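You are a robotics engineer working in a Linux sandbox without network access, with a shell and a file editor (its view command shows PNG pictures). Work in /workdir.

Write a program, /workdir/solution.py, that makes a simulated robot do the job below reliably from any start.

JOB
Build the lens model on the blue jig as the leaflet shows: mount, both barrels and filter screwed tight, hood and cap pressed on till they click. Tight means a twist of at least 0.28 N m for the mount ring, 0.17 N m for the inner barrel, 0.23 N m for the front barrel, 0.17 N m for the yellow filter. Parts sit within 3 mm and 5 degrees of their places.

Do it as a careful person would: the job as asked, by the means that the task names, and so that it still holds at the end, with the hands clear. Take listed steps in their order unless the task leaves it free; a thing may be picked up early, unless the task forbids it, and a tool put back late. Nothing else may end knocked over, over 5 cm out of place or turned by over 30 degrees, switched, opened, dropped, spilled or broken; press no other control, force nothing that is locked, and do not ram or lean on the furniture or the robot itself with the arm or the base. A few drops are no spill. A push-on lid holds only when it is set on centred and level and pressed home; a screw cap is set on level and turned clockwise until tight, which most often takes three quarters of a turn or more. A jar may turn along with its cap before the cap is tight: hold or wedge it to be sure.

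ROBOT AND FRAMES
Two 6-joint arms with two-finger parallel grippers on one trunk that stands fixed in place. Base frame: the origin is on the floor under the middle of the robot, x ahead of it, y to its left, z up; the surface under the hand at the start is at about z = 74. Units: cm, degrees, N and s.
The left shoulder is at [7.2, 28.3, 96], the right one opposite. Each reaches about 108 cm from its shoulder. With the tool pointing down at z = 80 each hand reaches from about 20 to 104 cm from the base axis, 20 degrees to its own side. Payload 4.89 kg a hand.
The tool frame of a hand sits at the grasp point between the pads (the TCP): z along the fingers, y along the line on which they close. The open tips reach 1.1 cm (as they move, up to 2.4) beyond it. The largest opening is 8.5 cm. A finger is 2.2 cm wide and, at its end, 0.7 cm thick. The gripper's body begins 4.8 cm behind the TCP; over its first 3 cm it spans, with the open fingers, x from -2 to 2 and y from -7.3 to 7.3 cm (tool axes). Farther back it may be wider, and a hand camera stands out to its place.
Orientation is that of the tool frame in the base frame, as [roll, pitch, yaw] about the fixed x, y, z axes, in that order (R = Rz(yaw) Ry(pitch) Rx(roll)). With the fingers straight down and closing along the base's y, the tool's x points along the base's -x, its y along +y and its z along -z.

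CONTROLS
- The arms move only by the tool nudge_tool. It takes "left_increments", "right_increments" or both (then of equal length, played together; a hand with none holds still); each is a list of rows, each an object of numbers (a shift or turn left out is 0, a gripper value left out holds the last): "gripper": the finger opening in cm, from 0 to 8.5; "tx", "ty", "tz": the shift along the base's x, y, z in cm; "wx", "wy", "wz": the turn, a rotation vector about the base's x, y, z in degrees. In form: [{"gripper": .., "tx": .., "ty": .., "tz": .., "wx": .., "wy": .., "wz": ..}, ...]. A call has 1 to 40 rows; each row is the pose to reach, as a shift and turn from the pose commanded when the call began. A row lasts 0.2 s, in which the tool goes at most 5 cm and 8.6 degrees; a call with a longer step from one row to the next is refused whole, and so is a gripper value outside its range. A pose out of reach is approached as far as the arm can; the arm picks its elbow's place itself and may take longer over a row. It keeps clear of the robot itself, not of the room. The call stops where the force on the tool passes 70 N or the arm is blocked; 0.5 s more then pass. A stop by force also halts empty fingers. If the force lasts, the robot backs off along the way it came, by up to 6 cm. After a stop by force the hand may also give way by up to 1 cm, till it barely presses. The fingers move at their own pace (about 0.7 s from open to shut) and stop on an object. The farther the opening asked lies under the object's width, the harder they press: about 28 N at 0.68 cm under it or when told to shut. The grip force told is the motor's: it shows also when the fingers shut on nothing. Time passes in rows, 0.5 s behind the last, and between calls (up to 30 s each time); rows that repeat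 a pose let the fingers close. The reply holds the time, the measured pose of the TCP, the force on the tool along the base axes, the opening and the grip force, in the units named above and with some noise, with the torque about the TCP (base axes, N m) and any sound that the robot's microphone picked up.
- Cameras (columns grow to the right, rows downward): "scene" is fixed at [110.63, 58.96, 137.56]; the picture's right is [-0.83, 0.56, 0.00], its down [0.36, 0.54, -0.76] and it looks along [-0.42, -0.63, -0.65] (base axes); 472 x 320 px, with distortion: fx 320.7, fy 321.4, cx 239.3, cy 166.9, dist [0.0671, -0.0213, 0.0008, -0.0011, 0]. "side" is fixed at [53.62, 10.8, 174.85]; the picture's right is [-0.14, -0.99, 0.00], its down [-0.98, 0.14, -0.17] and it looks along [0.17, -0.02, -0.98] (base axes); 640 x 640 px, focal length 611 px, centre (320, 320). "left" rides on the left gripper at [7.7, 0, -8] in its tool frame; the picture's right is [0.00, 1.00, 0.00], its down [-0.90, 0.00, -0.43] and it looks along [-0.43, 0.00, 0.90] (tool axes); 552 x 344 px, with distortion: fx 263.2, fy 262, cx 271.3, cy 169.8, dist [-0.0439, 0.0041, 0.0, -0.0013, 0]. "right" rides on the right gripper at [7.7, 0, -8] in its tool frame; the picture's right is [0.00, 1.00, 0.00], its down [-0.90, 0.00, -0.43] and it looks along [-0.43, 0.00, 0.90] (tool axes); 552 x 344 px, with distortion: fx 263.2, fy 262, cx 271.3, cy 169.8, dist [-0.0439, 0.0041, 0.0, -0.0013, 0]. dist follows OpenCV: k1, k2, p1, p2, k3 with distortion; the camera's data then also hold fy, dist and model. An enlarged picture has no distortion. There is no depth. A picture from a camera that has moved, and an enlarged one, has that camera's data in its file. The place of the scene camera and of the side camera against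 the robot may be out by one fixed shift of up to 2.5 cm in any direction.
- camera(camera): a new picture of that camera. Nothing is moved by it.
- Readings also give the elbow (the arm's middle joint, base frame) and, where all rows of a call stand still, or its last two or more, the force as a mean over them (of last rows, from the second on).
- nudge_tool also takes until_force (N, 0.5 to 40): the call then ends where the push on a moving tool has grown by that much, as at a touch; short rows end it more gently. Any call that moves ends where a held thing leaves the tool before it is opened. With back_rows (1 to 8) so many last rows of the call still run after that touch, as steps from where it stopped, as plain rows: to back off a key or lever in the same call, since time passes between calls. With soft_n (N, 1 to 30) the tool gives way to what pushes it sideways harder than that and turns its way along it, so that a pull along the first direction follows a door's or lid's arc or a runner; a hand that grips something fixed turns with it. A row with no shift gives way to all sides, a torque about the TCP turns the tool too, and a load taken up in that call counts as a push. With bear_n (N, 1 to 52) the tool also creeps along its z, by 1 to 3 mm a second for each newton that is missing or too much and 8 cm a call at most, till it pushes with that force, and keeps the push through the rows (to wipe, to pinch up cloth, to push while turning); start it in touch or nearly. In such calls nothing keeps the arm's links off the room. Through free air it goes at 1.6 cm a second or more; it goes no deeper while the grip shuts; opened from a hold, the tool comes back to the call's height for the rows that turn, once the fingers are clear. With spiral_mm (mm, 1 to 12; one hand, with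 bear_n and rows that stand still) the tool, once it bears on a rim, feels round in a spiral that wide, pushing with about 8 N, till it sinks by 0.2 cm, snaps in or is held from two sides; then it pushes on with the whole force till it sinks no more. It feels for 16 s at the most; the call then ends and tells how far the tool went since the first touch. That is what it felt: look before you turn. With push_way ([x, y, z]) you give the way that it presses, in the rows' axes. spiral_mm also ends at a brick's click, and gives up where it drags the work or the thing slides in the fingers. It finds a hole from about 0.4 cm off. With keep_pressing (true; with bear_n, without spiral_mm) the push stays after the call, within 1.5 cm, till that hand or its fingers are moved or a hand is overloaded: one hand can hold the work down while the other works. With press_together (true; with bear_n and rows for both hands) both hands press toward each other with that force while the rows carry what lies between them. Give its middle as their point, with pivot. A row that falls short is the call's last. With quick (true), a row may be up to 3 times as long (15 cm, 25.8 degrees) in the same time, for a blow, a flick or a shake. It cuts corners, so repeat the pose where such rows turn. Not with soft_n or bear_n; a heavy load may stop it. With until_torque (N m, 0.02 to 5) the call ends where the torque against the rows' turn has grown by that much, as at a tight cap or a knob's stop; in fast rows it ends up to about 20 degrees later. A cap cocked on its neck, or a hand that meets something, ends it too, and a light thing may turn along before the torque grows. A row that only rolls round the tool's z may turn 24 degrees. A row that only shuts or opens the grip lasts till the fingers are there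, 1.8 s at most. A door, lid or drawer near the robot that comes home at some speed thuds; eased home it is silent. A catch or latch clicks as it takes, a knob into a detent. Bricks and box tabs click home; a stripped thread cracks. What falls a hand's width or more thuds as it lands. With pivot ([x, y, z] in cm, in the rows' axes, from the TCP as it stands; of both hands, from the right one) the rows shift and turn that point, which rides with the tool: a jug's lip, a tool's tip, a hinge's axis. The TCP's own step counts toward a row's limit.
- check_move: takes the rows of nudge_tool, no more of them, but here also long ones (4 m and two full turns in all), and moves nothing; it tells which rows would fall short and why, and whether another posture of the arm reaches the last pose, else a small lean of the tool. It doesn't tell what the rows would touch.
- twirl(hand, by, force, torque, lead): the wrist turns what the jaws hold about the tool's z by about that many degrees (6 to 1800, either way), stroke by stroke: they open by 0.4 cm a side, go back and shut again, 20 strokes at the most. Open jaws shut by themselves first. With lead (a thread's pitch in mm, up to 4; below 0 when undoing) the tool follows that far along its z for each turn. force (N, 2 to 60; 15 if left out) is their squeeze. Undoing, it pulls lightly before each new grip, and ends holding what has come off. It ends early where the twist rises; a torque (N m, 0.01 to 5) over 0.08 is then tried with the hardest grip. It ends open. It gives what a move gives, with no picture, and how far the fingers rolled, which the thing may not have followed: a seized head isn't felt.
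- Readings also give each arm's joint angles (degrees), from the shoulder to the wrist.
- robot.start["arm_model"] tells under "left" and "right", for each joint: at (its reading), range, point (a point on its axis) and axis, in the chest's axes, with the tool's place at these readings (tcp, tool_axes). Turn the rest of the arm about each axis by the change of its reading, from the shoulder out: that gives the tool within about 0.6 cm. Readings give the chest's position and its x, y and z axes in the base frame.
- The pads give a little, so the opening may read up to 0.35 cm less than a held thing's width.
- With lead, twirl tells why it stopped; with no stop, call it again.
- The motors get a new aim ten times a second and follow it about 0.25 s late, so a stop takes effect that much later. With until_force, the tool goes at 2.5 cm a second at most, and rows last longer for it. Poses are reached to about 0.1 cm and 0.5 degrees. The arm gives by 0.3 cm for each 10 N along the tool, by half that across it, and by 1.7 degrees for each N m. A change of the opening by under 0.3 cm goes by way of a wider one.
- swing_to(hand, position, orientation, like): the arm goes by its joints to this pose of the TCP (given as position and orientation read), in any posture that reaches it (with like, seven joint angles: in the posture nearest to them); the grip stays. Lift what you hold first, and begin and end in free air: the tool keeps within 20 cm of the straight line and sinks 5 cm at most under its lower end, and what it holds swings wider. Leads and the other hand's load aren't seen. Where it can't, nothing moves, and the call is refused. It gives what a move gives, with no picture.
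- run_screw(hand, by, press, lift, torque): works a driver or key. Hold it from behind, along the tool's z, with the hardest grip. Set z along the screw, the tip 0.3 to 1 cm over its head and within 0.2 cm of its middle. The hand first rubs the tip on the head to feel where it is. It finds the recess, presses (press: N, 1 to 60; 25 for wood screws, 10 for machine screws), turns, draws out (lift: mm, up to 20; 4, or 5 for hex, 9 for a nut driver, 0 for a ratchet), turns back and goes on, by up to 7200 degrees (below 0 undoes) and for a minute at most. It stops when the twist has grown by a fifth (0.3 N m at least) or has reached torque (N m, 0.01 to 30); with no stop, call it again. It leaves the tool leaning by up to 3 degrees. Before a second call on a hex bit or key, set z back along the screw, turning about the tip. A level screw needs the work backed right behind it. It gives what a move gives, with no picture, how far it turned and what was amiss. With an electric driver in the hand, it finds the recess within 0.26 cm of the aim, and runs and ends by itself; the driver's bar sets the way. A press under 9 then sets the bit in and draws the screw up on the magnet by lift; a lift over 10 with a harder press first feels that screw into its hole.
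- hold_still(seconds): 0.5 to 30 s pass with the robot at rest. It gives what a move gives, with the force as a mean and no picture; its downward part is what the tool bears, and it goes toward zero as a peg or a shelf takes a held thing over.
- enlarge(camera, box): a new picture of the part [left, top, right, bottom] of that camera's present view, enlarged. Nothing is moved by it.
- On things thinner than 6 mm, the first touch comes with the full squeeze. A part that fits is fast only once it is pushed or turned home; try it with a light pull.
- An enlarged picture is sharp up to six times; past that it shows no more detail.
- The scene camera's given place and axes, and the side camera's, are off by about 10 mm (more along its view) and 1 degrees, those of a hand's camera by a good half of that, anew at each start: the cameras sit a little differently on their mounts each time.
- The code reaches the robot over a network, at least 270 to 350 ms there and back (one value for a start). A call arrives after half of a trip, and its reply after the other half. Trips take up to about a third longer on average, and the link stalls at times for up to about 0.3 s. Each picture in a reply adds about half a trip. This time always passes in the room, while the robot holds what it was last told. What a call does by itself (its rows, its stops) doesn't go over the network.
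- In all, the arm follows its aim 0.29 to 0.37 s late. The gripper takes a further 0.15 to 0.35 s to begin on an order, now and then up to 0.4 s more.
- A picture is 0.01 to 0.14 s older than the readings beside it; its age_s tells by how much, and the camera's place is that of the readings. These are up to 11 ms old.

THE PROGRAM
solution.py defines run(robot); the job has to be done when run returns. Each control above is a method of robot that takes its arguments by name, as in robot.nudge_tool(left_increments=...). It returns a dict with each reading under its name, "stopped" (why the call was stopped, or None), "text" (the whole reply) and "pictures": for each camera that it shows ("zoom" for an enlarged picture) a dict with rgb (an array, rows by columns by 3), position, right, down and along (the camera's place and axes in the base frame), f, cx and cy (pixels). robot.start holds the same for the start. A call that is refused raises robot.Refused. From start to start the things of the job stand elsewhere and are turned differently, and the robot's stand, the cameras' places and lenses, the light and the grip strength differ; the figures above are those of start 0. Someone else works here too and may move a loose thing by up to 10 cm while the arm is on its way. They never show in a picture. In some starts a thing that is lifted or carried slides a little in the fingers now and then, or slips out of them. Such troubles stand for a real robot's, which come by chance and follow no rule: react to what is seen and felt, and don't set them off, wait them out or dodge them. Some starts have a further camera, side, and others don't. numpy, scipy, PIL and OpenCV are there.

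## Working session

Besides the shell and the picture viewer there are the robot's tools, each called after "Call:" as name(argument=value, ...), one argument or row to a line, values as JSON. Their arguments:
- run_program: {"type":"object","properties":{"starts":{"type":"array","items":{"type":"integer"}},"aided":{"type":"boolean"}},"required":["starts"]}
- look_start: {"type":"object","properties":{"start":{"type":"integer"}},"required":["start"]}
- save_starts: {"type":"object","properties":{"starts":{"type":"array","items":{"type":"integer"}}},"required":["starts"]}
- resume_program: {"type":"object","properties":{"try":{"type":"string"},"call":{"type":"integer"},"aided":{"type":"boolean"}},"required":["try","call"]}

Start 0 reads:
time_s: 0.0
left_position: [65.56, 33.81, 100.11]
left_orientation: [180.0, 0.0, 180.0]
left_force: [-0.3, -0.1, -1.0]
left_torque: [0.03, -0.03, 0.02]
left_grip_width: 8.53
left_grip_force: 0.0
left_joint angles: [-5.0, 15.7, 0.0, 93.1, 108.8, 90.0, -5.1]
left_elbow: [17.58, 42.51, 136.95]
right_position: [61.13, -33.74, 103.41]
right_orientation: [180.0, 0.0, 180.0]
right_force: [0.2, -0.4, -0.4]
right_torque: [0.01, 0.0, 0.02]
right_grip_width: 8.51
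right_grip_force: 0.1
right_joint angles: [-5.4, 8.6, 0.0, 96.9, 105.4, 90.0, -5.4]
right_elbow: [12.43, -41.45, 138.06]
chest position: [0.01, 0.01, 96.02]
chest axes: [[1.0, -0.0002, 0.0], [0.0002, 1.0, 0.0], [0.0, 0.0, 1.0]]
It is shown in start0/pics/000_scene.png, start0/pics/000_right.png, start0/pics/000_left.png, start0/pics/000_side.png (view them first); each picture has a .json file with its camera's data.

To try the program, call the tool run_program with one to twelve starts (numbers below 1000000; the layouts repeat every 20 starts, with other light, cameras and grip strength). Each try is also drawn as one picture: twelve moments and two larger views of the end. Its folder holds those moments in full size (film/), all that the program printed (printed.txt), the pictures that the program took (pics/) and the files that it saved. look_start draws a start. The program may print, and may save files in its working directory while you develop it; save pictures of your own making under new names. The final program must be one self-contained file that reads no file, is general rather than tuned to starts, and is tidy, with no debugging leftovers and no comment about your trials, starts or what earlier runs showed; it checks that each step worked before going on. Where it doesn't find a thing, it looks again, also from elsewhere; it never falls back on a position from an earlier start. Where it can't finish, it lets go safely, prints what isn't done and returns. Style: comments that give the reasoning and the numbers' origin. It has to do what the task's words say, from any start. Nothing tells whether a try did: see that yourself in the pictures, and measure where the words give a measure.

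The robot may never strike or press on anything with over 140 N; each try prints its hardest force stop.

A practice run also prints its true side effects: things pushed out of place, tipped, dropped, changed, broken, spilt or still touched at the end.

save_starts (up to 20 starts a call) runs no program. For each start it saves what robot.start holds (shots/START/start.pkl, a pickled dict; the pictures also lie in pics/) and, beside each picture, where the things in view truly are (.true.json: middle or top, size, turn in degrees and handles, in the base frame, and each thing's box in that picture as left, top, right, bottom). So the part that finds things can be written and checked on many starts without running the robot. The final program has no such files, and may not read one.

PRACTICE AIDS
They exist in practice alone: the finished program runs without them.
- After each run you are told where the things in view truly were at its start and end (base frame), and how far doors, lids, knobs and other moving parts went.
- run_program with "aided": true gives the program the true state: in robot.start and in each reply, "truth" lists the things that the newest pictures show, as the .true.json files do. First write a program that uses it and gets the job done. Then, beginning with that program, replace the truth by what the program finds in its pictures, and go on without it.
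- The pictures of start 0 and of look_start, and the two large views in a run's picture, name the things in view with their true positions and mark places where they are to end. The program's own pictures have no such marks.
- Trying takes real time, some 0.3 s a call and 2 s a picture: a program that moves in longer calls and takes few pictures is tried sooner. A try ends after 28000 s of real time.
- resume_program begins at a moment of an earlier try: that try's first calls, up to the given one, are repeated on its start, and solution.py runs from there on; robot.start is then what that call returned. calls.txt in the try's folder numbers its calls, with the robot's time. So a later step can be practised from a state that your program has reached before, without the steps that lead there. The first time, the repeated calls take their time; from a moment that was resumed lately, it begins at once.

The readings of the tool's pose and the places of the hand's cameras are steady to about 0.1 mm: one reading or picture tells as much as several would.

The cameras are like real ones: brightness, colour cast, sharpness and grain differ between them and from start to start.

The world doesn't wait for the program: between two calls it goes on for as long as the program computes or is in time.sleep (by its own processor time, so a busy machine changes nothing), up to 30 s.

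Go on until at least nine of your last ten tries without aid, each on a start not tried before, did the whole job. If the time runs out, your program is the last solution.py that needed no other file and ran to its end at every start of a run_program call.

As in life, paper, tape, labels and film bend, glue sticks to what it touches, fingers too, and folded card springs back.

```bash
cd /workdir; ls -laR . | head -50; for f in start0/pics/*.json; do echo $f; cat $f; echo; done; nproc; free -g; python3 -V
```

```text
.:
total 16
drwxr-xr-x  4 agent agent 4096 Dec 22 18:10 .
drwxr-xr-x 22 root  root  4096 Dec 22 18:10 ..
drwxr-xr-x  2 agent agent 4096 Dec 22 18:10 pics
drwxr-xr-x  3 agent agent 4096 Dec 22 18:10 start0

./pics:
total 8
drwxr-xr-x 2 agent agent 4096 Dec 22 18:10 .
drwxr-xr-x 4 agent agent 4096 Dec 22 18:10 ..

./start0:
total 12
drwxr-xr-x 3 agent agent 4096 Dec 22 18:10 .
drwxr-xr-x 4 agent agent 4096 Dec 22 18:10 ..
drwxr-xr-x 2 agent agent 4096 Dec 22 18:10 pics

./start0/pics:
total 1160
drwxr-xr-x 2 agent agent   4096 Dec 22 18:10 .
drwxr-xr-x 3 agent agent   4096 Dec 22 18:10 ..
-rw-r--r-- 1 agent agent    271 Jan  1  1970 000_left.json
-rw-r--r-- 1 agent agent 224116 Jan  1  1970 000_left.png
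-rw-r--r-- 1 agent agent    271 Jan  1  1970 000_right.json
-rw-r--r-- 1 agent agent 221742 Jan  1  1970 000_right.png
-rw-r--r-- 1 agent agent    274 Jan  1  1970 000_scene.json
-rw-r--r-- 1 agent agent 221330 Jan  1  1970 000_scene.png
-rw-r--r-- 1 agent agent    196 Jan  1  1970 000_side.json
-rw-r--r-- 1 agent agent 485151 Jan  1  1970 000_side.png
start0/pics/000_left.json
{"position": [57.87, 33.86, 108.11], "right": [0.0015, 1.0, -0.0002], "down": [0.9027, -0.0013, 0.4305], "along": [0.4305, -0.0007, -0.9027], "f": 263.2, "cx": 271.3, "cy": 169.8, "fy": 262.0, "dist": [-0.0439, 0.0041, 0.0, -0.0013, 0], "model": "radial", "age_s": 0.043}
start0/pics/000_right.json
{"position": [53.49, -33.75, 111.38], "right": [0.0015, 1.0, -0.0002], "down": [0.9026, -0.0013, 0.4304], "along": [0.4304, -0.0008, -0.9026], "f": 263.2, "cx": 271.3, "cy": 169.8, "fy": 262.0, "dist": [-0.0439, 0.0041, 0.0, -0.0013, 0], "model": "radial", "age_s": 0.04}
start0/pics/000_scene.json
{"position": [110.63, 58.96, 137.56], "right": [-0.831, 0.5563, 0.0], "down": [0.3604, 0.5383, -0.7618], "along": [-0.4238, -0.633, -0.6478], "f": 320.7, "cx": 239.3, "cy": 166.9, "fy": 321.4, "dist": [0.0671, -0.0213, 0.0008, -0.0011, 0], "model": "radial", "age_s": 0.017}
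start0/pics/000_side.json
{"position": [53.62, 10.8, 174.85], "right": [-0.1396, -0.9902, 0.0], "down": [-0.9752, 0.1375, -0.1734], "along": [0.1717, -0.0242, -0.9849], "f": 611.1, "cx": 320.0, "cy": 320.0, "age_s": 0.037}
2
               total        used        free      shared  buff/cache   available
Mem:               3           0           3           0           0           3
Swap:              0           0           0
Python 3.13.15
```

View /workdir/start0/pics/000_scene.png

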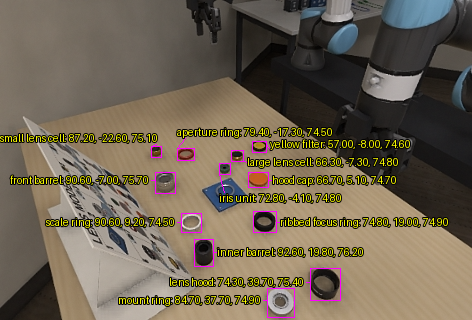

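View /workdir/start0/pics/000_side.png

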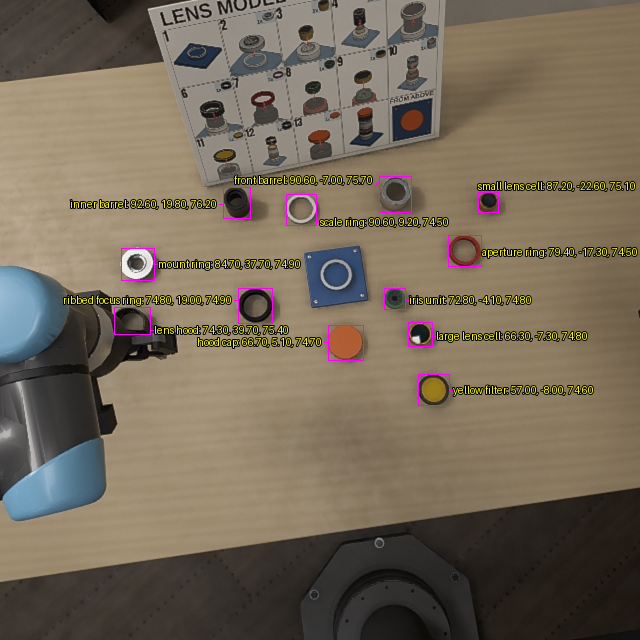

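View /workdir/start0/pics/000_left.png

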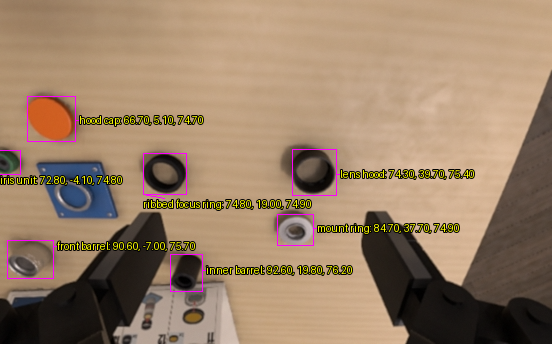

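View /workdir/start0/pics/000_right.png

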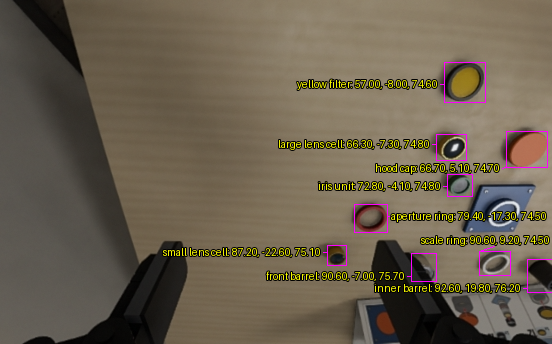

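Call:
save_starts(
  starts=[0,1,2,3,4,5,6,7,8,9,10,11,12,13,14,15,16,17,18,19],
)

```text
shots/0: start.pkl, pics/000_scene.true.json, pics/000_right.true.json, pics/000_left.true.json, pics/000_side.true.json
shots/1: start.pkl, pics/000_scene.true.json, pics/000_right.true.json, pics/000_left.true.json, pics/000_side.true.json
shots/2: start.pkl, pics/000_scene.true.json, pics/000_right.true.json, pics/000_left.true.json, pics/000_side.true.json
shots/3: start.pkl, pics/000_scene.true.json, pics/000_right.true.json, pics/000_left.true.json, pics/000_side.true.json
shots/4: start.pkl, pics/000_scene.true.json, pics/000_right.true.json, pics/000_left.true.json, pics/000_side.true.json
shots/5: start.pkl, pics/000_scene.true.json, pics/000_right.true.json, pics/000_left.true.json, pics/000_side.true.json
shots/6: start.pkl, pics/000_scene.true.json, pics/000_right.true.json, pics/000_left.true.json, pics/000_side.true.json
shots/7: start.pkl, pics/000_scene.true.json, pics/000_right.true.json, pics/000_left.true.json, pics/000_side.true.json
shots/8: start.pkl, pics/000_scene.true.json, pics/000_right.true.json, pics/000_left.true.json, pics/000_side.true.json
shots/9: start.pkl, pics/000_scene.true.json, pics/000_right.true.json, pics/000_left.true.json, pics/000_side.true.json
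shots/10: start.pkl, pics/000_scene.true.json, pics/000_right.true.json, pics/000_left.true.json, pics/000_side.true.json
shots/11: start.pkl, pics/000_scene.true.json, pics/000_right.true.json, pics/000_left.true.json, pics/000_side.true.json
shots/12: start.pkl, pics/000_scene.true.json, pics/000_right.true.json, pics/000_left.true.json, pics/000_side.true.json
shots/13: start.pkl, pics/000_scene.true.json, pics/000_right.true.json, pics/000_left.true.json, pics/000_side.true.json
shots/14: start.pkl, pics/000_scene.true.json, pics/000_right.true.json, pics/000_left.true.json, pics/000_side.true.json
shots/15: start.pkl, pics/000_scene.true.json, pics/000_right.true.json, pics/000_left.true.json, pics/000_side.true.json
shots/16: start.pkl, pics/000_scene.true.json, pics/000_right.true.json, pics/000_left.true.json, pics/000_side.true.json
shots/17: start.pkl, pics/000_scene.true.json, pics/000_right.true.json, pics/000_left.true.json, pics/000_side.true.json
shots/18: start.pkl, pics/000_scene.true.json, pics/000_right.true.json, pics/000_left.true.json, pics/000_side.true.json
shots/19: start.pkl, pics/000_scene.true.json, pics/000_right.true.json, pics/000_left.true.json, pics/000_side.true.json
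```

```bash
cd /workdir; ls shots/0 shots/0/pics; cat shots/0/pics/000_side.true.json; echo; python3 -c "
import pickle
s=pickle.load(open('shots/0/start.pkl','rb'))
for k,v in s.items():
    if k=='pictures':
        for c,p in v.items():
            print(c,{a:(b if a!='rgb' else b.shape) for a,b in p.items()})
    else: print(k,repr(v))
"; pip list 2>/dev/null
```

```text
shots/0:
pics
start.pkl

shots/0/pics:
000_left.json
000_left.png
000_left.true.json
000_right.json
000_right.png
000_right.true.json
000_scene.json
000_scene.png
000_scene.true.json
000_side.json
000_side.png
000_side.true.json
{"time_s": 0.0, "things": [{"name": "small lens cell", "centre": [87.2, -22.6, 75.1], "size": [3.2, 3.2, 2.1], "yaw": -130.0, "tilt": 0, "foot_top_z": [74.0, 76.1], "box": [478, 192, 498, 212]}, {"name": "scale ring", "centre": [90.6, 9.2, 74.5], "size": [5.2, 5.2, 1.0], "yaw": 117.0, "tilt": 0, "foot_top_z": [74.0, 75.0], "box": [286, 194, 316, 225]}, {"name": "ribbed focus ring", "centre": [74.8, 19.0, 74.9], "size": [5.5, 5.5, 1.8], "yaw": -31.0, "tilt": 0, "foot_top_z": [74.0, 75.8], "box": [238, 288, 272, 323]}, {"name": "aperture ring", "centre": [79.4, -17.3, 74.5], "size": [5.3, 5.3, 1.0], "yaw": 56.0, "tilt": 0, "foot_top_z": [74.0, 75.0], "box": [448, 235, 481, 266]}, {"name": "iris unit", "centre": [72.8, -4.1, 74.8], "size": [3.4, 3.4, 1.6], "yaw": 110.0, "tilt": 0, "foot_top_z": [74.0, 75.6], "box": [384, 288, 405, 309]}, {"name": "large lens cell", "centre": [66.3, -7.3, 74.8], "size": [3.8, 3.8, 1.6], "yaw": 44.0, "tilt": 0, "foot_top_z": [74.0, 75.6], "box": [408, 322, 432, 346]}, {"name": "mount ring", "centre": [84.7, 37.7, 74.9], "size": [5.4, 5.4, 1.9], "yaw": 101.0, "tilt": 0, "foot_top_z": [74.0, 75.9], "box": [121, 248, 154, 280]}, {"name": "inner barrel",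 "centre": [92.6, 19.8, 76.2], "size": [4.0, 4.0, 4.4], "yaw": -64.0, "tilt": 0, "foot_top_z": [74.0, 78.4], "box": [223, 187, 250, 218]}, {"name": "front barrel", "centre": [90.6, -7.0, 75.7], "size": [5.0, 5.0, 3.5], "yaw": 125.0, "tilt": 0, "foot_top_z": [74.0, 77.5], "box": [379, 176, 411, 212]}, {"name": "yellow filter", "centre": [57.0, -8.0, 74.6], "size": [5.0, 5.0, 1.2], "yaw": -86.0, "tilt": 0, "foot_top_z": [74.0, 75.2], "box": [418, 374, 449, 405]}, {"name": "lens hood", "centre": [74.3, 39.7, 75.4], "size": [5.7, 5.7, 2.8], "yaw": 100.0, "tilt": 0, "foot_top_z": [74.0, 76.8], "box": [114, 307, 150, 334]}, {"name": "hood cap", "centre": [66.7, 5.1, 74.7], "size": [5.7, 5.7, 1.3], "yaw": -96.0, "tilt": 0, "foot_top_z": [74.0, 75.3], "box": [328, 325, 363, 360]}]}
stopped None
text 'time_s: 0.0\nleft_position: [65.56, 33.81, 100.11]\nleft_orientation: [180.0, 0.0, 180.0]\nleft_force: [-0.3, -0.1, -1.0]\nleft_torque: [0.03, -0.03, 0.02]\nleft_grip_width: 8.53\nleft_grip_force: 0.0\nleft_joint angles: [-5.0, 15.7, 0.0, 93.1, 108.8, 90.0, -5.1]\nleft_elbow: [17.58, 42.51, 136.95]\nright_position: [61.13, -33.74, 103.41]\nright_orientation: [180.0, 0.0, 180.0]\nright_force: [0.2, -0.4, -0.4]\nright_torque: [0.01, 0.0, 0.02]\nright_grip_width: 8.51\nright_grip_force: 0.1\nright_joint angles: [-5.4, 8.6, 0.0, 96.9, 105.4, 90.0, -5.4]\nright_elbow: [12.43, -41.45, 138.06]\nchest position: [0.01, 0.01, 96.02]\nchest axes: [[1.0, -0.0002, 0.0], [0.0002, 1.0, 0.0], [0.0, 0.0, 1.0]]'
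time_s 0.0
left_position [65.56, 33.81, 100.11]
left_orientation [180.0, 0.0, 180.0]
left_force [-0.3, -0.1, -1.0]
left_torque [0.03, -0.03, 0.02]
left_grip_width 8.53
left_grip_force 0.0
left_joint angles [-5.0, 15.7, 0.0, 93.1, 108.8, 90.0, -5.1]
left_elbow [17.58, 42.51, 136.95]
right_position [61.13, -33.74, 103.41]
right_orientation [180.0, 0.0, 180.0]
right_force [0.2, -0.4, -0.4]
right_torque [0.01, 0.0, 0.02]
right_grip_width 8.51
right_grip_force 0.1
right_joint angles [-5.4, 8.6, 0.0, 96.9, 105.4, 90.0, -5.4]
right_elbow [12.43, -41.45, 138.06]
chest position [0.01, 0.01, 96.02]
chest axes [[1.0, -0.0002, 0.0], [0.0002, 1.0, 0.0], [0.0, 0.0, 1.0]]
scene {'position': array([110.63,  58.96, 137.56]), 'right': array([-0.831 ,  0.5563,  0.    ]), 'down': array([ 0.3604,  0.5383, -0.7618]), 'along': array([-0.4238, -0.633 , -0.6478]), 'f': 320.7, 'cx': 239.3, 'cy': 166.9, 'fy': 321.4, 'dist': array([ 0.0671, -0.0213,  0.0008, -0.0011,  0.    ]), 'model': 'radial', 'age_s': 0.017, 'rgb': (320, 472, 3)}
right {'position': array([ 53.49, -33.75, 111.38]), 'right': array([ 1.5e-03,  1.0e+00, -2.0e-04]), 'down': array([ 0.9026, -0.0013,  0.4304]), 'along': array([ 4.304e-01, -8.000e-04, -9.026e-01]), 'f': 263.2, 'cx': 271.3, 'cy': 169.8, 'fy': 262.0, 'dist': array([-0.0439,  0.0041,  0.    , -0.0013,  0.    ]), 'model': 'radial', 'age_s': 0.04, 'rgb': (344, 552, 3)}
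left {'position': array([ 57.87,  33.86, 108.11]), 'right': array([ 1.5e-03,  1.0e+00, -2.0e-04]), 'down': array([ 0.9027, -0.0013,  0.4305]), 'along': array([ 4.305e-01, -7.000e-04, -9.027e-01]), 'f': 263.2, 'cx': 271.3, 'cy': 169.8, 'fy': 262.0, 'dist': array([-0.0439,  0.0041,  0.    , -0.0013,  0.    ]), 'model': 'radial', 'age_s': 0.043, 'rgb': (344, 552, 3)}
side {'position': array([ 53.62,  10.8 , 174.85]), 'right': array([-0.1396, -0.9902,  0.    ]), 'down': array([-0.9752,  0.1375, -0.1734]), 'along': array([ 0.1717, -0.0242, -0.9849]), 'f': 611.1, 'cx': 320.0, 'cy': 320.0, 'age_s': 0.037, 'rgb': (640, 640, 3)}
arm_model {'left': {'at': [-5.05, 15.67, 0.0, 93.08, 108.75, 90.0, -5.06], 'range': [[-170.0, 170.0], [-95.0, 112.0], [0.0, 0.0], [2.0, 164.0], [-66.0, 273.0], [-170.0, 170.0], [-175.0, 175.0]], 'point': [[6.0, 42.0, 0.0], [7.21, 28.25, 0.0], [7.21, 28.25, 0.0], [17.49, 42.31, 40.92], [54.47, 45.58, 28.32], [55.59, 32.93, 28.32], [65.55, 33.8, 18.32]], 'axis': [[0.0, 0.0, -1.0], [-0.088, 0.9961, 0.0], [0.0, 0.0, 0.0], [-0.088, 0.9961, 0.0], [0.088, -0.9961, 0.0], [0.9961, 0.088, 0.0001], [-0.0001, 0.0001, 1.0]], 'slides': [False, False, False, False, False, False, False], 'tcp': [65.55, 33.8, 4.12], 'tool_axes': [[-1.0, 0.0002, -0.0001], [0.0002, 1.0, -0.0001], [0.0001, -0.0001, -1.0]]}, 'right': {'at': [-5.38, 8.56, 0.0, 96.85, 105.42, 90.01, -5.37], 'range': [[-170.0, 170.0], [-95.0, 112.0], [0.0, 0.0], [2.0, 164.0], [-66.0, 273.0], [-170.0, 170.0], [-175.0, 175.0]], 'point': [[6.0, -42.0, 0.0], [7.29, -28.26, 0.0], [7.29, -28.26, 0.0], [12.37, -41.9, 42.03], [49.99, -45.44, 31.6], [51.18, -32.8, 31.6], [61.14, -33.74, 21.6]], 'axis': [[0.0, 0.0, 1.0], [0.0938, 0.9956, 0.0], [0.0, 0.0, 0.0], [0.0938, 0.9956, 0.0], [-0.0938, -0.9956, 0.0], [-0.9956, 0.0938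, -0.0001], [0.0, -0.0002, -1.0]], 'slides': [False, False, False, False, False, False, False], 'tcp': [61.14, -33.74, 7.4], 'tool_axes': [[-1.0, 0.0002, 0.0], [0.0002, 1.0, -0.0002], [0.0, -0.0002, -1.0]]}}
```

```bash
cd /workdir; mkdir -p work; python3 -c "
import pickle, numpy as np, cv2, json, glob
ims=[]
for i in range(20):
    s=pickle.load(open(f'shots/{i}/start.pkl','rb'))
    print(i, list(s['pictures']), s['left_position'], s['right_position'], s['pictures']['scene']['position'], s['pictures'].get('side',{}).get('position'), s['pictures']['left']['rgb'].shape, s['pictures']['left']['f'], s['pictures']['scene']['rgb'].shape, s['pictures']['scene']['f'])
    im=cv2.resize(s['pictures']['scene']['rgb'],(472,320)).copy()
    cv2.putText(im,str(i),(5,20),0,0.7,(255,255,0),2)
    ims.append(im)
for k in range(2):
    a=ims[k*10:k*10+10]+[ims[0]*0]*2
    m=np.vstack([np.hstack(a[r*3:r*3+3]) for r in range(4)])
    cv2.imwrite(f'work/scenes{k}.png',m[...,::-1])
import numpy, scipy, PIL
print(numpy.__version__, scipy.__version__, cv2.__version__)
"; python3 -c "import matplotlib" ; python3 -c "import sklearn"; python3 -c "import torch"; python3 -c "import mujoco"; which gcc g++ cc
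```

```text
0 ['scene', 'right', 'left', 'side'] [65.56, 33.81, 100.11] [61.13, -33.74, 103.41] [110.63  58.96 137.56] [ 53.62  10.8  174.85] (344, 552, 3) 263.2 (320, 472, 3) 320.7
1 ['scene', 'right', 'left', 'side'] [54.55, 40.06, 103.0] [55.2, -9.7, 98.27] [108.72  10.82 157.12] [ 26.   -18.97 157.23] (344, 552, 3) 263.2 (320, 472, 3) 330.7
2 ['scene', 'right', 'left', 'side'] [54.33, 13.74, 101.32] [63.74, -27.92, 105.51] [117.56  -0.79 156.12] [ 32.54 -36.28 157.37] (344, 552, 3) 263.2 (320, 472, 3) 371.5
3 ['scene', 'right', 'left', 'side'] [52.48, 36.35, 108.18] [65.77, -23.2, 98.53] [ 50.86  74.67 142.54] [ 30.54 130.67 188.09] (344, 552, 3) 263.2 (320, 472, 3) 415.3
4 ['scene', 'right', 'left', 'side'] [59.87, 30.61, 108.23] [59.43, -15.04, 106.83] [ 40.64 -92.63 149.93] [ -8.41  71.18 149.89] (344, 552, 3) 263.2 (320, 472, 3) 439.1
5 ['scene', 'right', 'left', 'side'] [52.37, 19.97, 107.41] [61.1, -28.46, 107.25] [ 44.12  70.55 135.64] [-24.87  97.78 175.28] (344, 552, 3) 263.2 (320, 472, 3) 402.6
6 ['scene', 'right', 'left', 'side'] [60.83, 36.26, 106.62] [63.01, -16.29, 108.58] [ 29.59 108.31 150.66] [-27.84 108.39 170.7 ] (344, 552, 3) 263.2 (320, 472, 3) 439.1
7 ['scene', 'right', 'left', 'side'] [66.79, 33.9, 100.22] [69.5, -29.31, 100.17] [137.32 -16.67 151.54] [ 54.02  -7.38 168.3 ] (344, 552, 3) 263.2 (320, 472, 3) 386.2
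8 ['scene', 'right', 'left', 'side'] [58.22, 30.38, 106.57] [55.72, -26.61, 102.55] [114.53  43.02 146.92] [ 17.8  -54.46 191.89] (344, 552, 3) 263.2 (320, 472, 3) 374.2
9 ['scene', 'right', 'left', 'side'] [52.76, 18.93, 106.86] [72.8, -33.52, 99.53] [ 28.43 -39.7  155.93] [ 51.65  62.48 155.75] (344, 552, 3) 263.2 (320, 472, 3) 419.1
10 ['scene', 'right', 'left', 'side'] [52.14, 20.57, 108.81] [60.56, -20.93, 108.66] [ 44.26  80.02 134.44] [  5.56 -52.01 134.55] (344, 552, 3) 263.2 (320, 472, 3) 403.5
11 ['scene', 'right', 'left', 'side'] [66.66, 14.64, 100.38] [60.89, -45.58, 103.99] [ 59.73  61.52 136.07] [-25.16 138.46 202.62] (344, 552, 3) 263.2 (320, 472, 3) 364.5
12 ['scene', 'right', 'left', 'side'] [63.05, 15.02, 103.53] [59.55, -29.19, 101.72] [ 43.17  59.72 134.35] [ 21.11 120.12 172.93] (344, 552, 3) 263.2 (320, 472, 3) 437.0
13 ['scene', 'right', 'left', 'side'] [63.8, 25.56, 106.08] [68.18, -38.57, 104.05] [137.91  33.1  140.04] [  6.46 114.48 181.7 ] (344, 552, 3) 263.2 (320, 472, 3) 334.4
14 ['scene', 'right', 'left', 'side'] [70.46, 29.91, 98.69] [50.61, -24.1, 107.41] [116.36  27.63 153.64] [  5.07 -45.89 179.54] (344, 552, 3) 263.2 (320, 472, 3) 339.7
15 ['scene', 'right', 'left', 'side'] [59.38, 21.54, 108.19] [64.15, -39.04, 102.46] [ 53.22  62.98 139.98] [120.63 -40.61 140.01] (344, 552, 3) 263.2 (320, 472, 3) 337.1
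16 ['scene', 'right', 'left', 'side'] [59.38, 17.94, 104.33] [62.34, -32.06, 105.59] [111.01  14.69 157.  ] [ 47.6  -13.14 170.36] (344, 552, 3) 263.2 (320, 472, 3) 343.0
17 ['scene', 'right', 'left', 'side'] [52.95, 18.42, 101.14] [52.64, -19.27, 100.93] [ 36.9  -66.98 132.76] [ 38.21  68.46 132.64] (344, 552, 3) 263.2 (320, 472, 3) 434.6
18 ['scene', 'right', 'left', 'side'] [55.12, 10.02, 106.34] [56.89, -39.43, 104.55] [ 52.82  70.79 137.63] [-13.66 106.53 176.69] (344, 552, 3) 263.2 (320, 472, 3) 399.1
19 ['scene', 'right', 'left', 'side'] [70.13, 36.87, 99.33] [62.09, -25.06, 103.36] [114.38   1.4  158.88] [ 30.57 -29.24 158.94] (344, 552, 3) 263.2 (320, 472, 3) 349.5
2.3.5 1.16.1 4.12.0Traceback (most recent call last):
  File "<string>", line 1, in <module>
    import matplotlib
ModuleNotFoundError: No module named 'matplotlib'
Traceback (most recent call last):
  File "<string>", line 1, in <module>
    import sklearn
ModuleNotFoundError: No module named 'sklearn'
Traceback (most recent call last):
  File "<string>", line 1, in <module>
    import torch
ModuleNotFoundError: No module named 'torch'
which: no gcc in (/usr/local/sbin:/usr/local/bin:/usr/sbin:/usr/bin:/sbin:/bin)
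which: no g++ in (/usr/local/sbin:/usr/local/bin:/usr/sbin:/usr/bin:/sbin:/bin)
which: no cc in (/usr/local/sbin:/usr/local/bin:/usr/sbin:/usr/bin:/sbin:/bin)
```

View /workdir/work/scenes0.png

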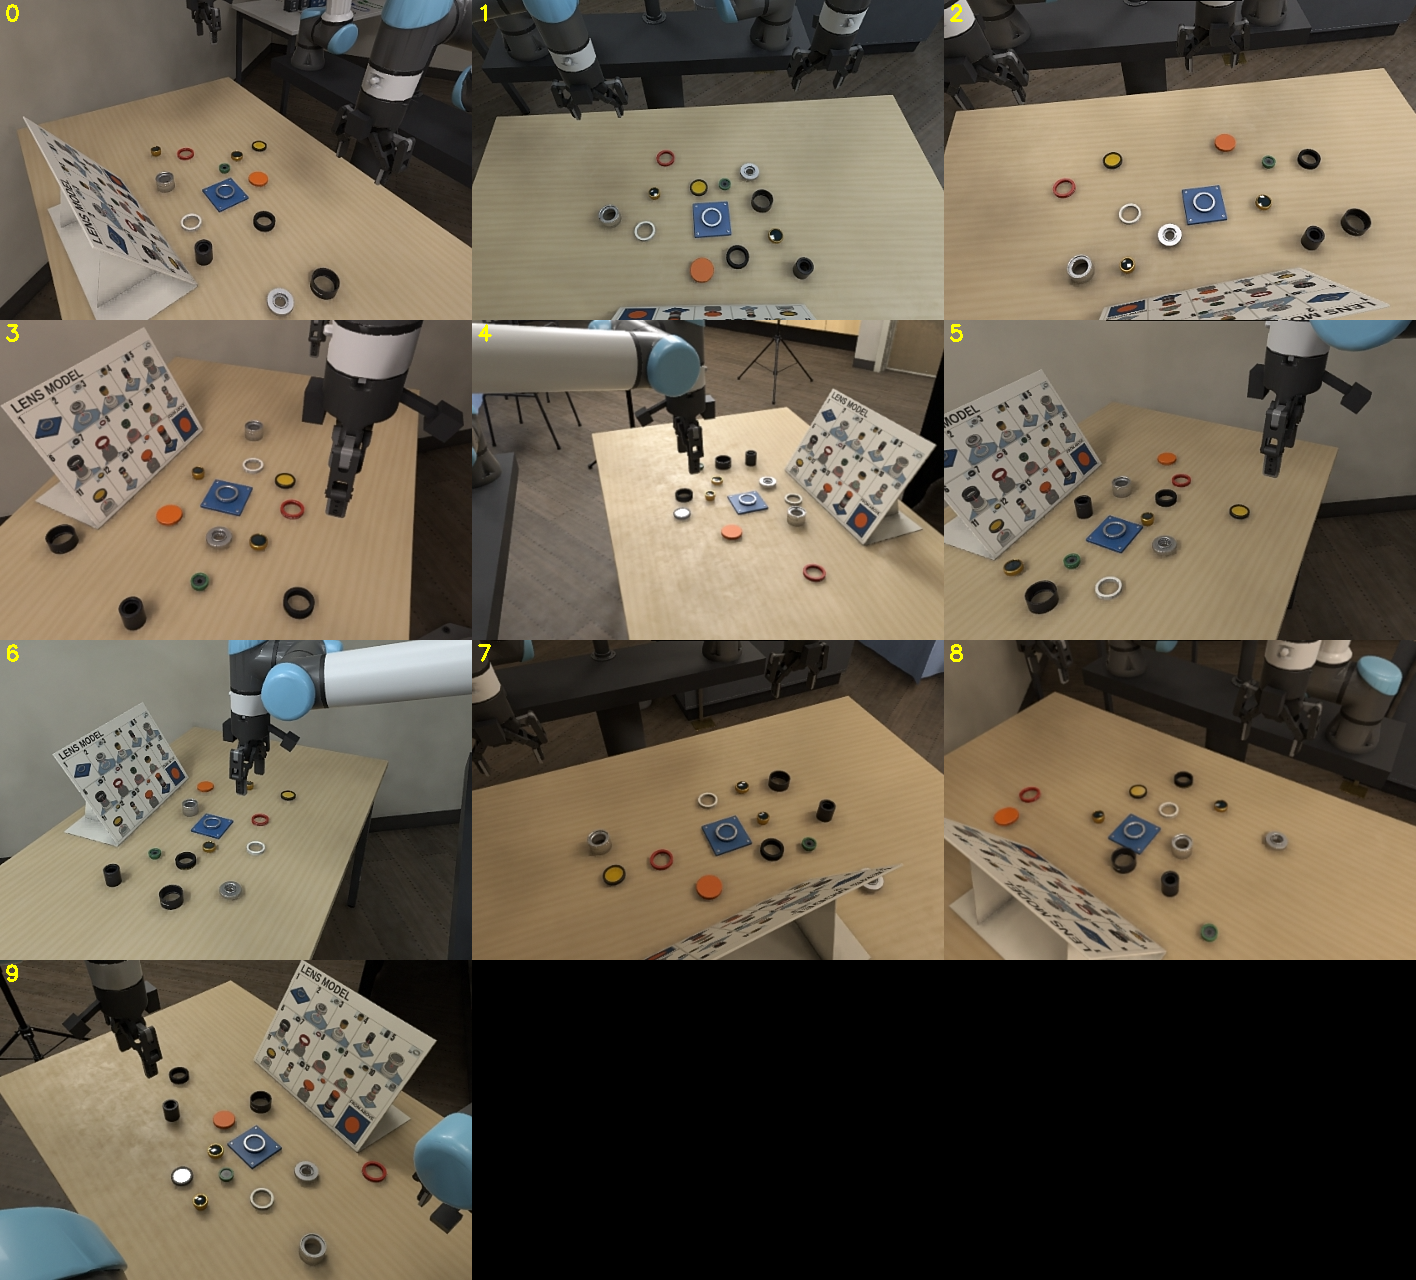

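View /workdir/work/scenes1.png

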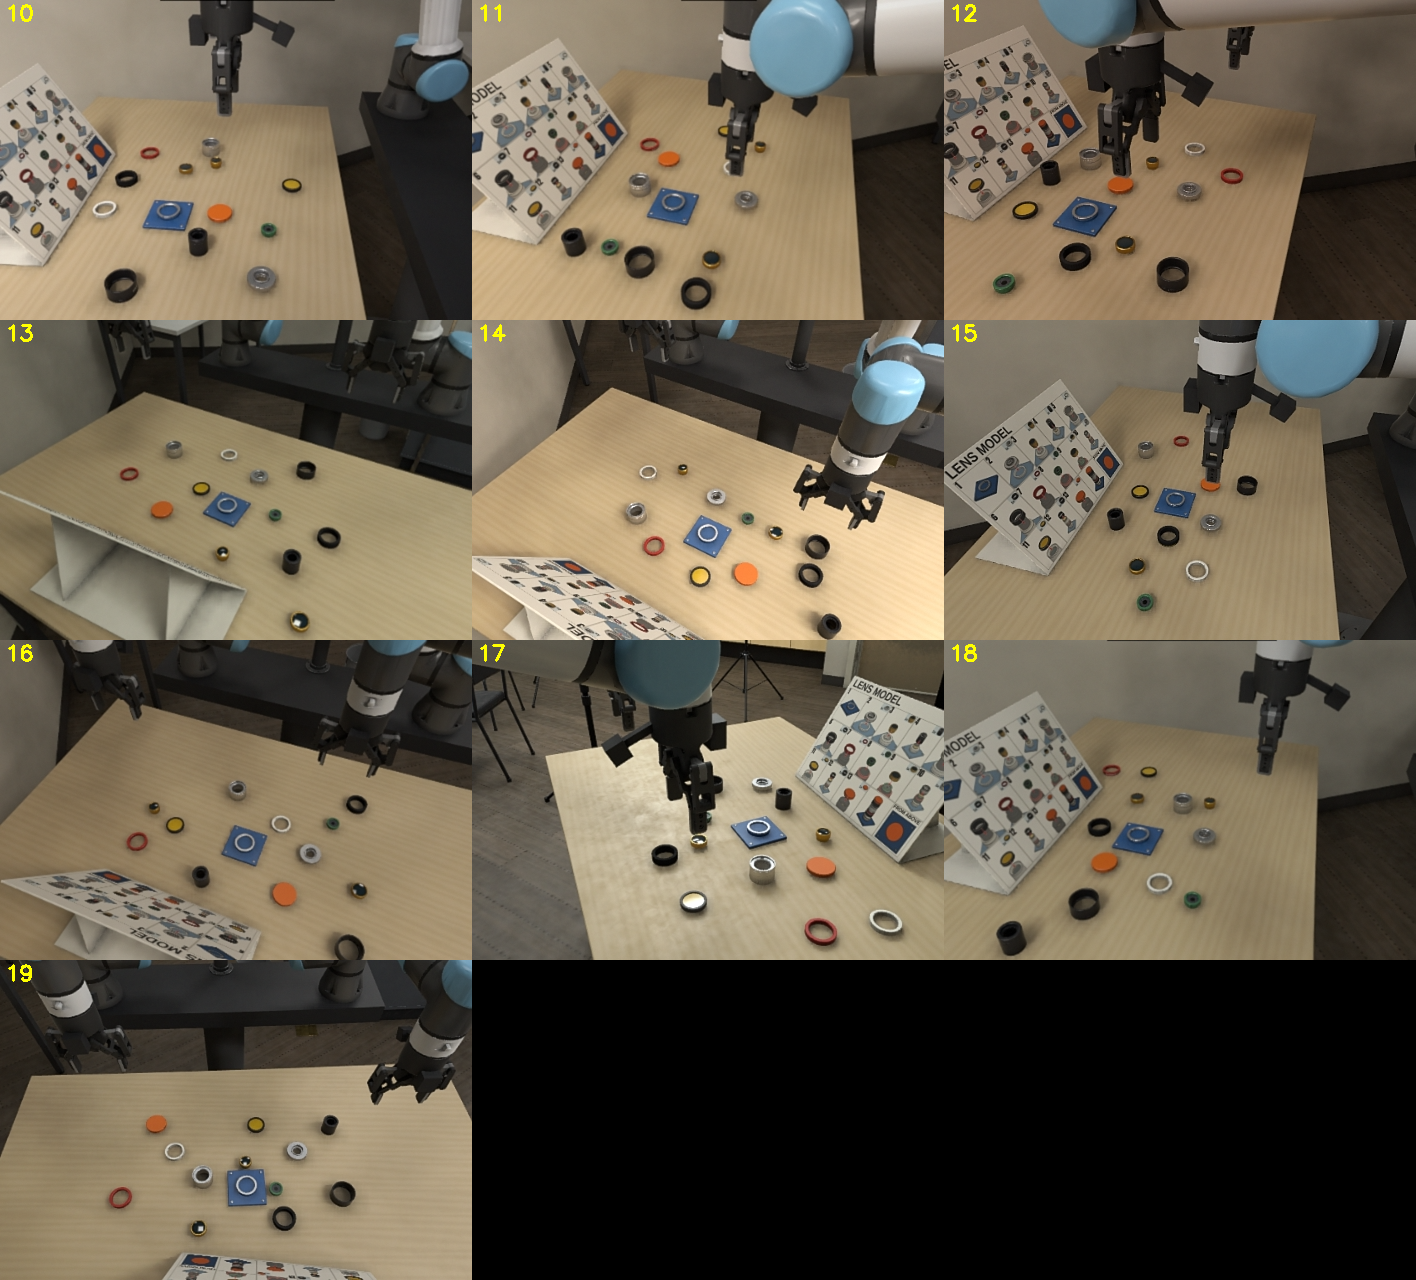

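```bash
cd /workdir; python3 -c "
import json,glob,numpy as np
from collections import defaultdict
S=defaultdict(list)
for i in range(20):
    d={}
    for f in glob.glob(f'shots/{i}/pics/*.true.json'):
        for t in json.load(open(f))['things']: d[t['name']]=t
    P=np.array([t['centre'] for t in d.values()])
    D=np.linalg.norm(P[:,None,:2]-P[None,:,:2],axis=2)+np.eye(len(P))*99
    print(i,len(d),P.min(0),P.max(0),D.min().round(1), set(t['foot_top_z'][0] for t in d.values()), set(t['tilt'] for t in d.values()))
    for n,t in d.items(): S[n].append(tuple(t['size']))
for n in S: print(n,set(S[n]))
"
cat > solution.py <<'E'
import numpy as np, cv2
def save(n,p):
    cv2.imwrite(n+'.png',p['rgb'][...,::-1])
def run(robot):
    r=robot.enlarge(camera='side',box=[140,0,460,200])
    print(r['text']); print({k:v for k,v in r['pictures']['zoom'].items() if k!='rgb'}, r['pictures']['zoom']['rgb'].shape)
    save('z0',r['pictures']['zoom'])
    k=1
    for x in (150,250,350):
        for y in (0,90):
            r=robot.enlarge(camera='side',box=[x-5,y,x+105,y+110]); save(f'z{k}',r['pictures']['zoom']); k+=1
    r=robot.enlarge(camera='side',box=[285,225,391,331]); save('jig',r['pictures']['zoom'])
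    print(dir(robot))
E
```

```text
0 12 [ 57.  -22.6  74.5] [92.6 39.7 76.2] 7.2 {74.0} {0}
1 12 [ 52.5 -11.4  74.5] [88.  35.6 76.2] 7.3 {74.0} {0}
2 12 [ 55.2 -23.6  74.5] [85.9 43.6 76.2] 9.7 {74.0} {0}
3 12 [ 56.1 -15.8  74.5] [105.7  44.2  76.2] 8.3 {74.0} {0}
4 12 [ 62.8 -23.1  74.5] [96.7 34.6 76.2] 8.0 {74.0} {0}
5 12 [ 64.3 -19.6  74.5] [100.8  37.   76.2] 9.5 {74.0} {0}
6 12 [ 65.6 -10.2  74.5] [95.8 46.3 76.2] 8.2 {74.0} {0}
7 12 [ 69.8 -19.2  74.5] [106.9  35.8  76.2] 9.0 {74.0} {0}
8 12 [ 44.6 -26.8  74.5] [81.8 36.5 76.2] 8.9 {74.0} {0}
9 12 [ 53.5 -17.8  74.5] [89.3 42.7 76.2] 7.3 {74.0} {0}
10 12 [ 39.8 -19.1  74.5] [83.3 31.7 76.2] 7.5 {74.0} {0}
11 12 [ 67.  -28.   74.5] [98.2 25.4 76.2] 7.1 {74.0} {0}
12 12 [ 57.9 -32.8  74.5] [96.8 20.7 76.2] 9.3 {74.0} {0}
13 12 [ 58.3 -32.8  74.5] [102.9  28.8  76.2] 12.9 {74.0} {0}
14 12 [ 56.4 -21.7  74.5] [84.1 39.3 76.2] 8.1 {74.0} {0}
15 12 [ 54.4 -29.5  74.5] [88.5 31.  76.2] 7.5 {74.0} {0}
16 12 [ 44.6 -28.1  74.5] [84.4 30.4 76.2] 8.5 {74.0} {0}
17 12 [ 55.5 -28.1  74.5] [90.1 28.5 76.2] 8.6 {74.0} {0}
18 12 [ 65.4 -29.9  74.5] [102.8  33.6  76.2] 7.3 {74.0} {0}
19 12 [ 57.6 -26.5  74.5] [88.1 29.1 76.2] 7.6 {74.0} {0}
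small lens cell {(3.2, 3.2, 2.1)}
scale ring {(5.2, 5.2, 1.0)}
ribbed focus ring {(5.5, 5.5, 1.8)}
aperture ring {(5.3, 5.3, 1.0)}
iris unit {(3.4, 3.4, 1.6)}
large lens cell {(3.8, 3.8, 1.6)}
mount ring {(5.4, 5.4, 1.9)}
inner barrel {(4.0, 4.0, 4.4)}
front barrel {(5.0, 5.0, 3.5)}
yellow filter {(5.0, 5.0, 1.2)}
lens hood {(5.7, 5.7, 2.8)}
hood cap {(5.7, 5.7, 1.3)}
```

Call:
run_program(
  starts=[0],
  aided=true,
)

```text
start 0: the program ran to its end; ended at 4 s after 8 calls; force stops 0; side effects: none; picture: runs/002_start0/film.png
truly, at the start (base frame, cm): small lens cell middle [87.2, -22.6, 75.1], turned -130.0 degrees; scale ring middle [90.6, 9.2, 74.5], turned 117.0 degrees; ribbed focus ring middle [74.8, 19.0, 74.9], turned -31.0 degrees; aperture ring middle [79.4, -17.3, 74.5], turned 56.0 degrees; iris unit middle [72.8, -4.1, 74.8], turned 110.0 degrees; large lens cell middle [66.3, -7.3, 74.8], turned 44.0 degrees; mount ring middle [84.7, 37.7, 74.9], turned 101.0 degrees; inner barrel middle [92.6, 19.8, 76.2], turned -64.0 degrees; front barrel middle [90.6, -7.0, 75.7], turned 125.0 degrees; yellow filter middle [57.0, -8.0, 74.6], turned -86.0 degrees; lens hood middle [74.3, 39.7, 75.4], turned 100.0 degrees; hood cap middle [66.7, 5.1, 74.7], turned -96.0 degrees
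truly, at the end (base frame, cm): small lens cell middle [87.2, -22.6, 75.1], turned -130.0 degrees; scale ring middle [90.6, 9.2, 74.5], turned 117.0 degrees; ribbed focus ring middle [74.8, 19.0, 74.9], turned -31.0 degrees; aperture ring middle [79.4, -17.3, 74.5], turned 56.0 degrees; iris unit middle [72.8, -4.1, 74.8], turned 110.0 degrees; large lens cell middle [66.3, -7.3, 74.8], turned 44.0 degrees; mount ring middle [84.7, 37.7, 74.9], turned 101.0 degrees; inner barrel middle [92.6, 19.8, 76.2], turned -64.0 degrees; front barrel middle [90.6, -7.0, 75.7], turned 125.0 degrees; yellow filter middle [57.0, -8.0, 74.6], turned -86.0 degrees; lens hood middle [74.3, 39.7, 75.4], turned 100.0 degrees; hood cap middle [66.7, 5.1, 74.7], turned -96.0 degrees
2.00 times; it has an f, cx and cy of its own
{'position': array([ 53.62,  10.8 , 174.85]), 'right': array([-0.1396, -0.9902,  0.    ]), 'down': array([-0.9752,  0.1375, -0.1734]), 'along': array([ 0.1717, -0.0242, -0.9849]), 'f': 1222.2, 'cx': 360.0, 'cy': 640.0, 'age_s': 0.047} (640, 640, 3)
['Refused', '__class__', '__delattr__', '__dict__', '__dir__', '__doc__', '__eq__', '__firstlineno__', '__format__', '__ge__', '__getattr__', '__getattribute__', '__getstate__', '__gt__', '__hash__', '__init__', '__init_subclass__', '__le__', '__lt__', '__module__', '__ne__', '__new__', '__reduce__', '__reduce_ex__', '__repr__', '__setattr__', '__sizeof__', '__static_attributes__', '__str__', '__subclasshook__', '__weakref__', '_answer', '_n', 'start']
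```

```bash
cd /workdir; ls -R runs | head -60; cat runs/002_start0/calls.txt; cat runs/002_start0/printed.txt
```

```text
runs:
002_start0

runs/002_start0:
calls.txt
film
film.png
jig.png
pics
printed.txt
solution.py
z0.png
z1.png
z2.png
z3.png
z4.png
z5.png
z6.png

runs/002_start0/film:
00_0s.png
01_0s.png
02_0s.png
03_0s.png
04_0s.png
05_0s.png
06_4s.png
07_4s.png
08_4s.png
09_4s.png
10_4s.png
11_4s.png

runs/002_start0/pics:
000_left.json
000_left.png
000_right.json
000_right.png
000_scene.json
000_scene.png
000_side.json
000_side.png
001_zoom.json
001_zoom.png
002_zoom.json
002_zoom.png
003_zoom.json
003_zoom.png
004_zoom.json
004_zoom.png
005_zoom.json
005_zoom.png
006_zoom.json
006_zoom.png
007_zoom.json
007_zoom.png
008_zoom.json
008_zoom.png
1 0.2 s enlarge
2 0.7 s enlarge
3 1.3 s enlarge
4 1.8 s enlarge
5 2.3 s enlarge
6 2.9 s enlarge
7 3.4 s enlarge
8 3.9 s enlarge
2.00 times; it has an f, cx and cy of its own
{'position': array([ 53.62,  10.8 , 174.85]), 'right': array([-0.1396, -0.9902,  0.    ]), 'down': array([-0.9752,  0.1375, -0.1734]), 'along': array([ 0.1717, -0.0242, -0.9849]), 'f': 1222.2, 'cx': 360.0, 'cy': 640.0, 'age_s': 0.047} (640, 640, 3)
['Refused', '__class__', '__delattr__', '__dict__', '__dir__', '__doc__', '__eq__', '__firstlineno__', '__format__', '__ge__', '__getattr__', '__getattribute__', '__getstate__', '__gt__', '__hash__', '__init__', '__init_subclass__', '__le__', '__lt__', '__module__', '__ne__', '__new__', '__reduce__', '__reduce_ex__', '__repr__', '__setattr__', '__sizeof__', '__static_attributes__', '__str__', '__subclasshook__', '__weakref__', '_answer', '_n', 'start']
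```

```bash
cd /workdir/runs/002_start0; python3 -c "
import cv2,numpy as np
a=[cv2.imread(f'z{i}.png') for i in range(1,7)]
m=np.vstack([np.hstack([a[0],a[2],a[4]]),np.hstack([a[1],a[3],a[5]])])
cv2.imwrite('../../work/leaf.png',m)"
```

```text
(no output)
```

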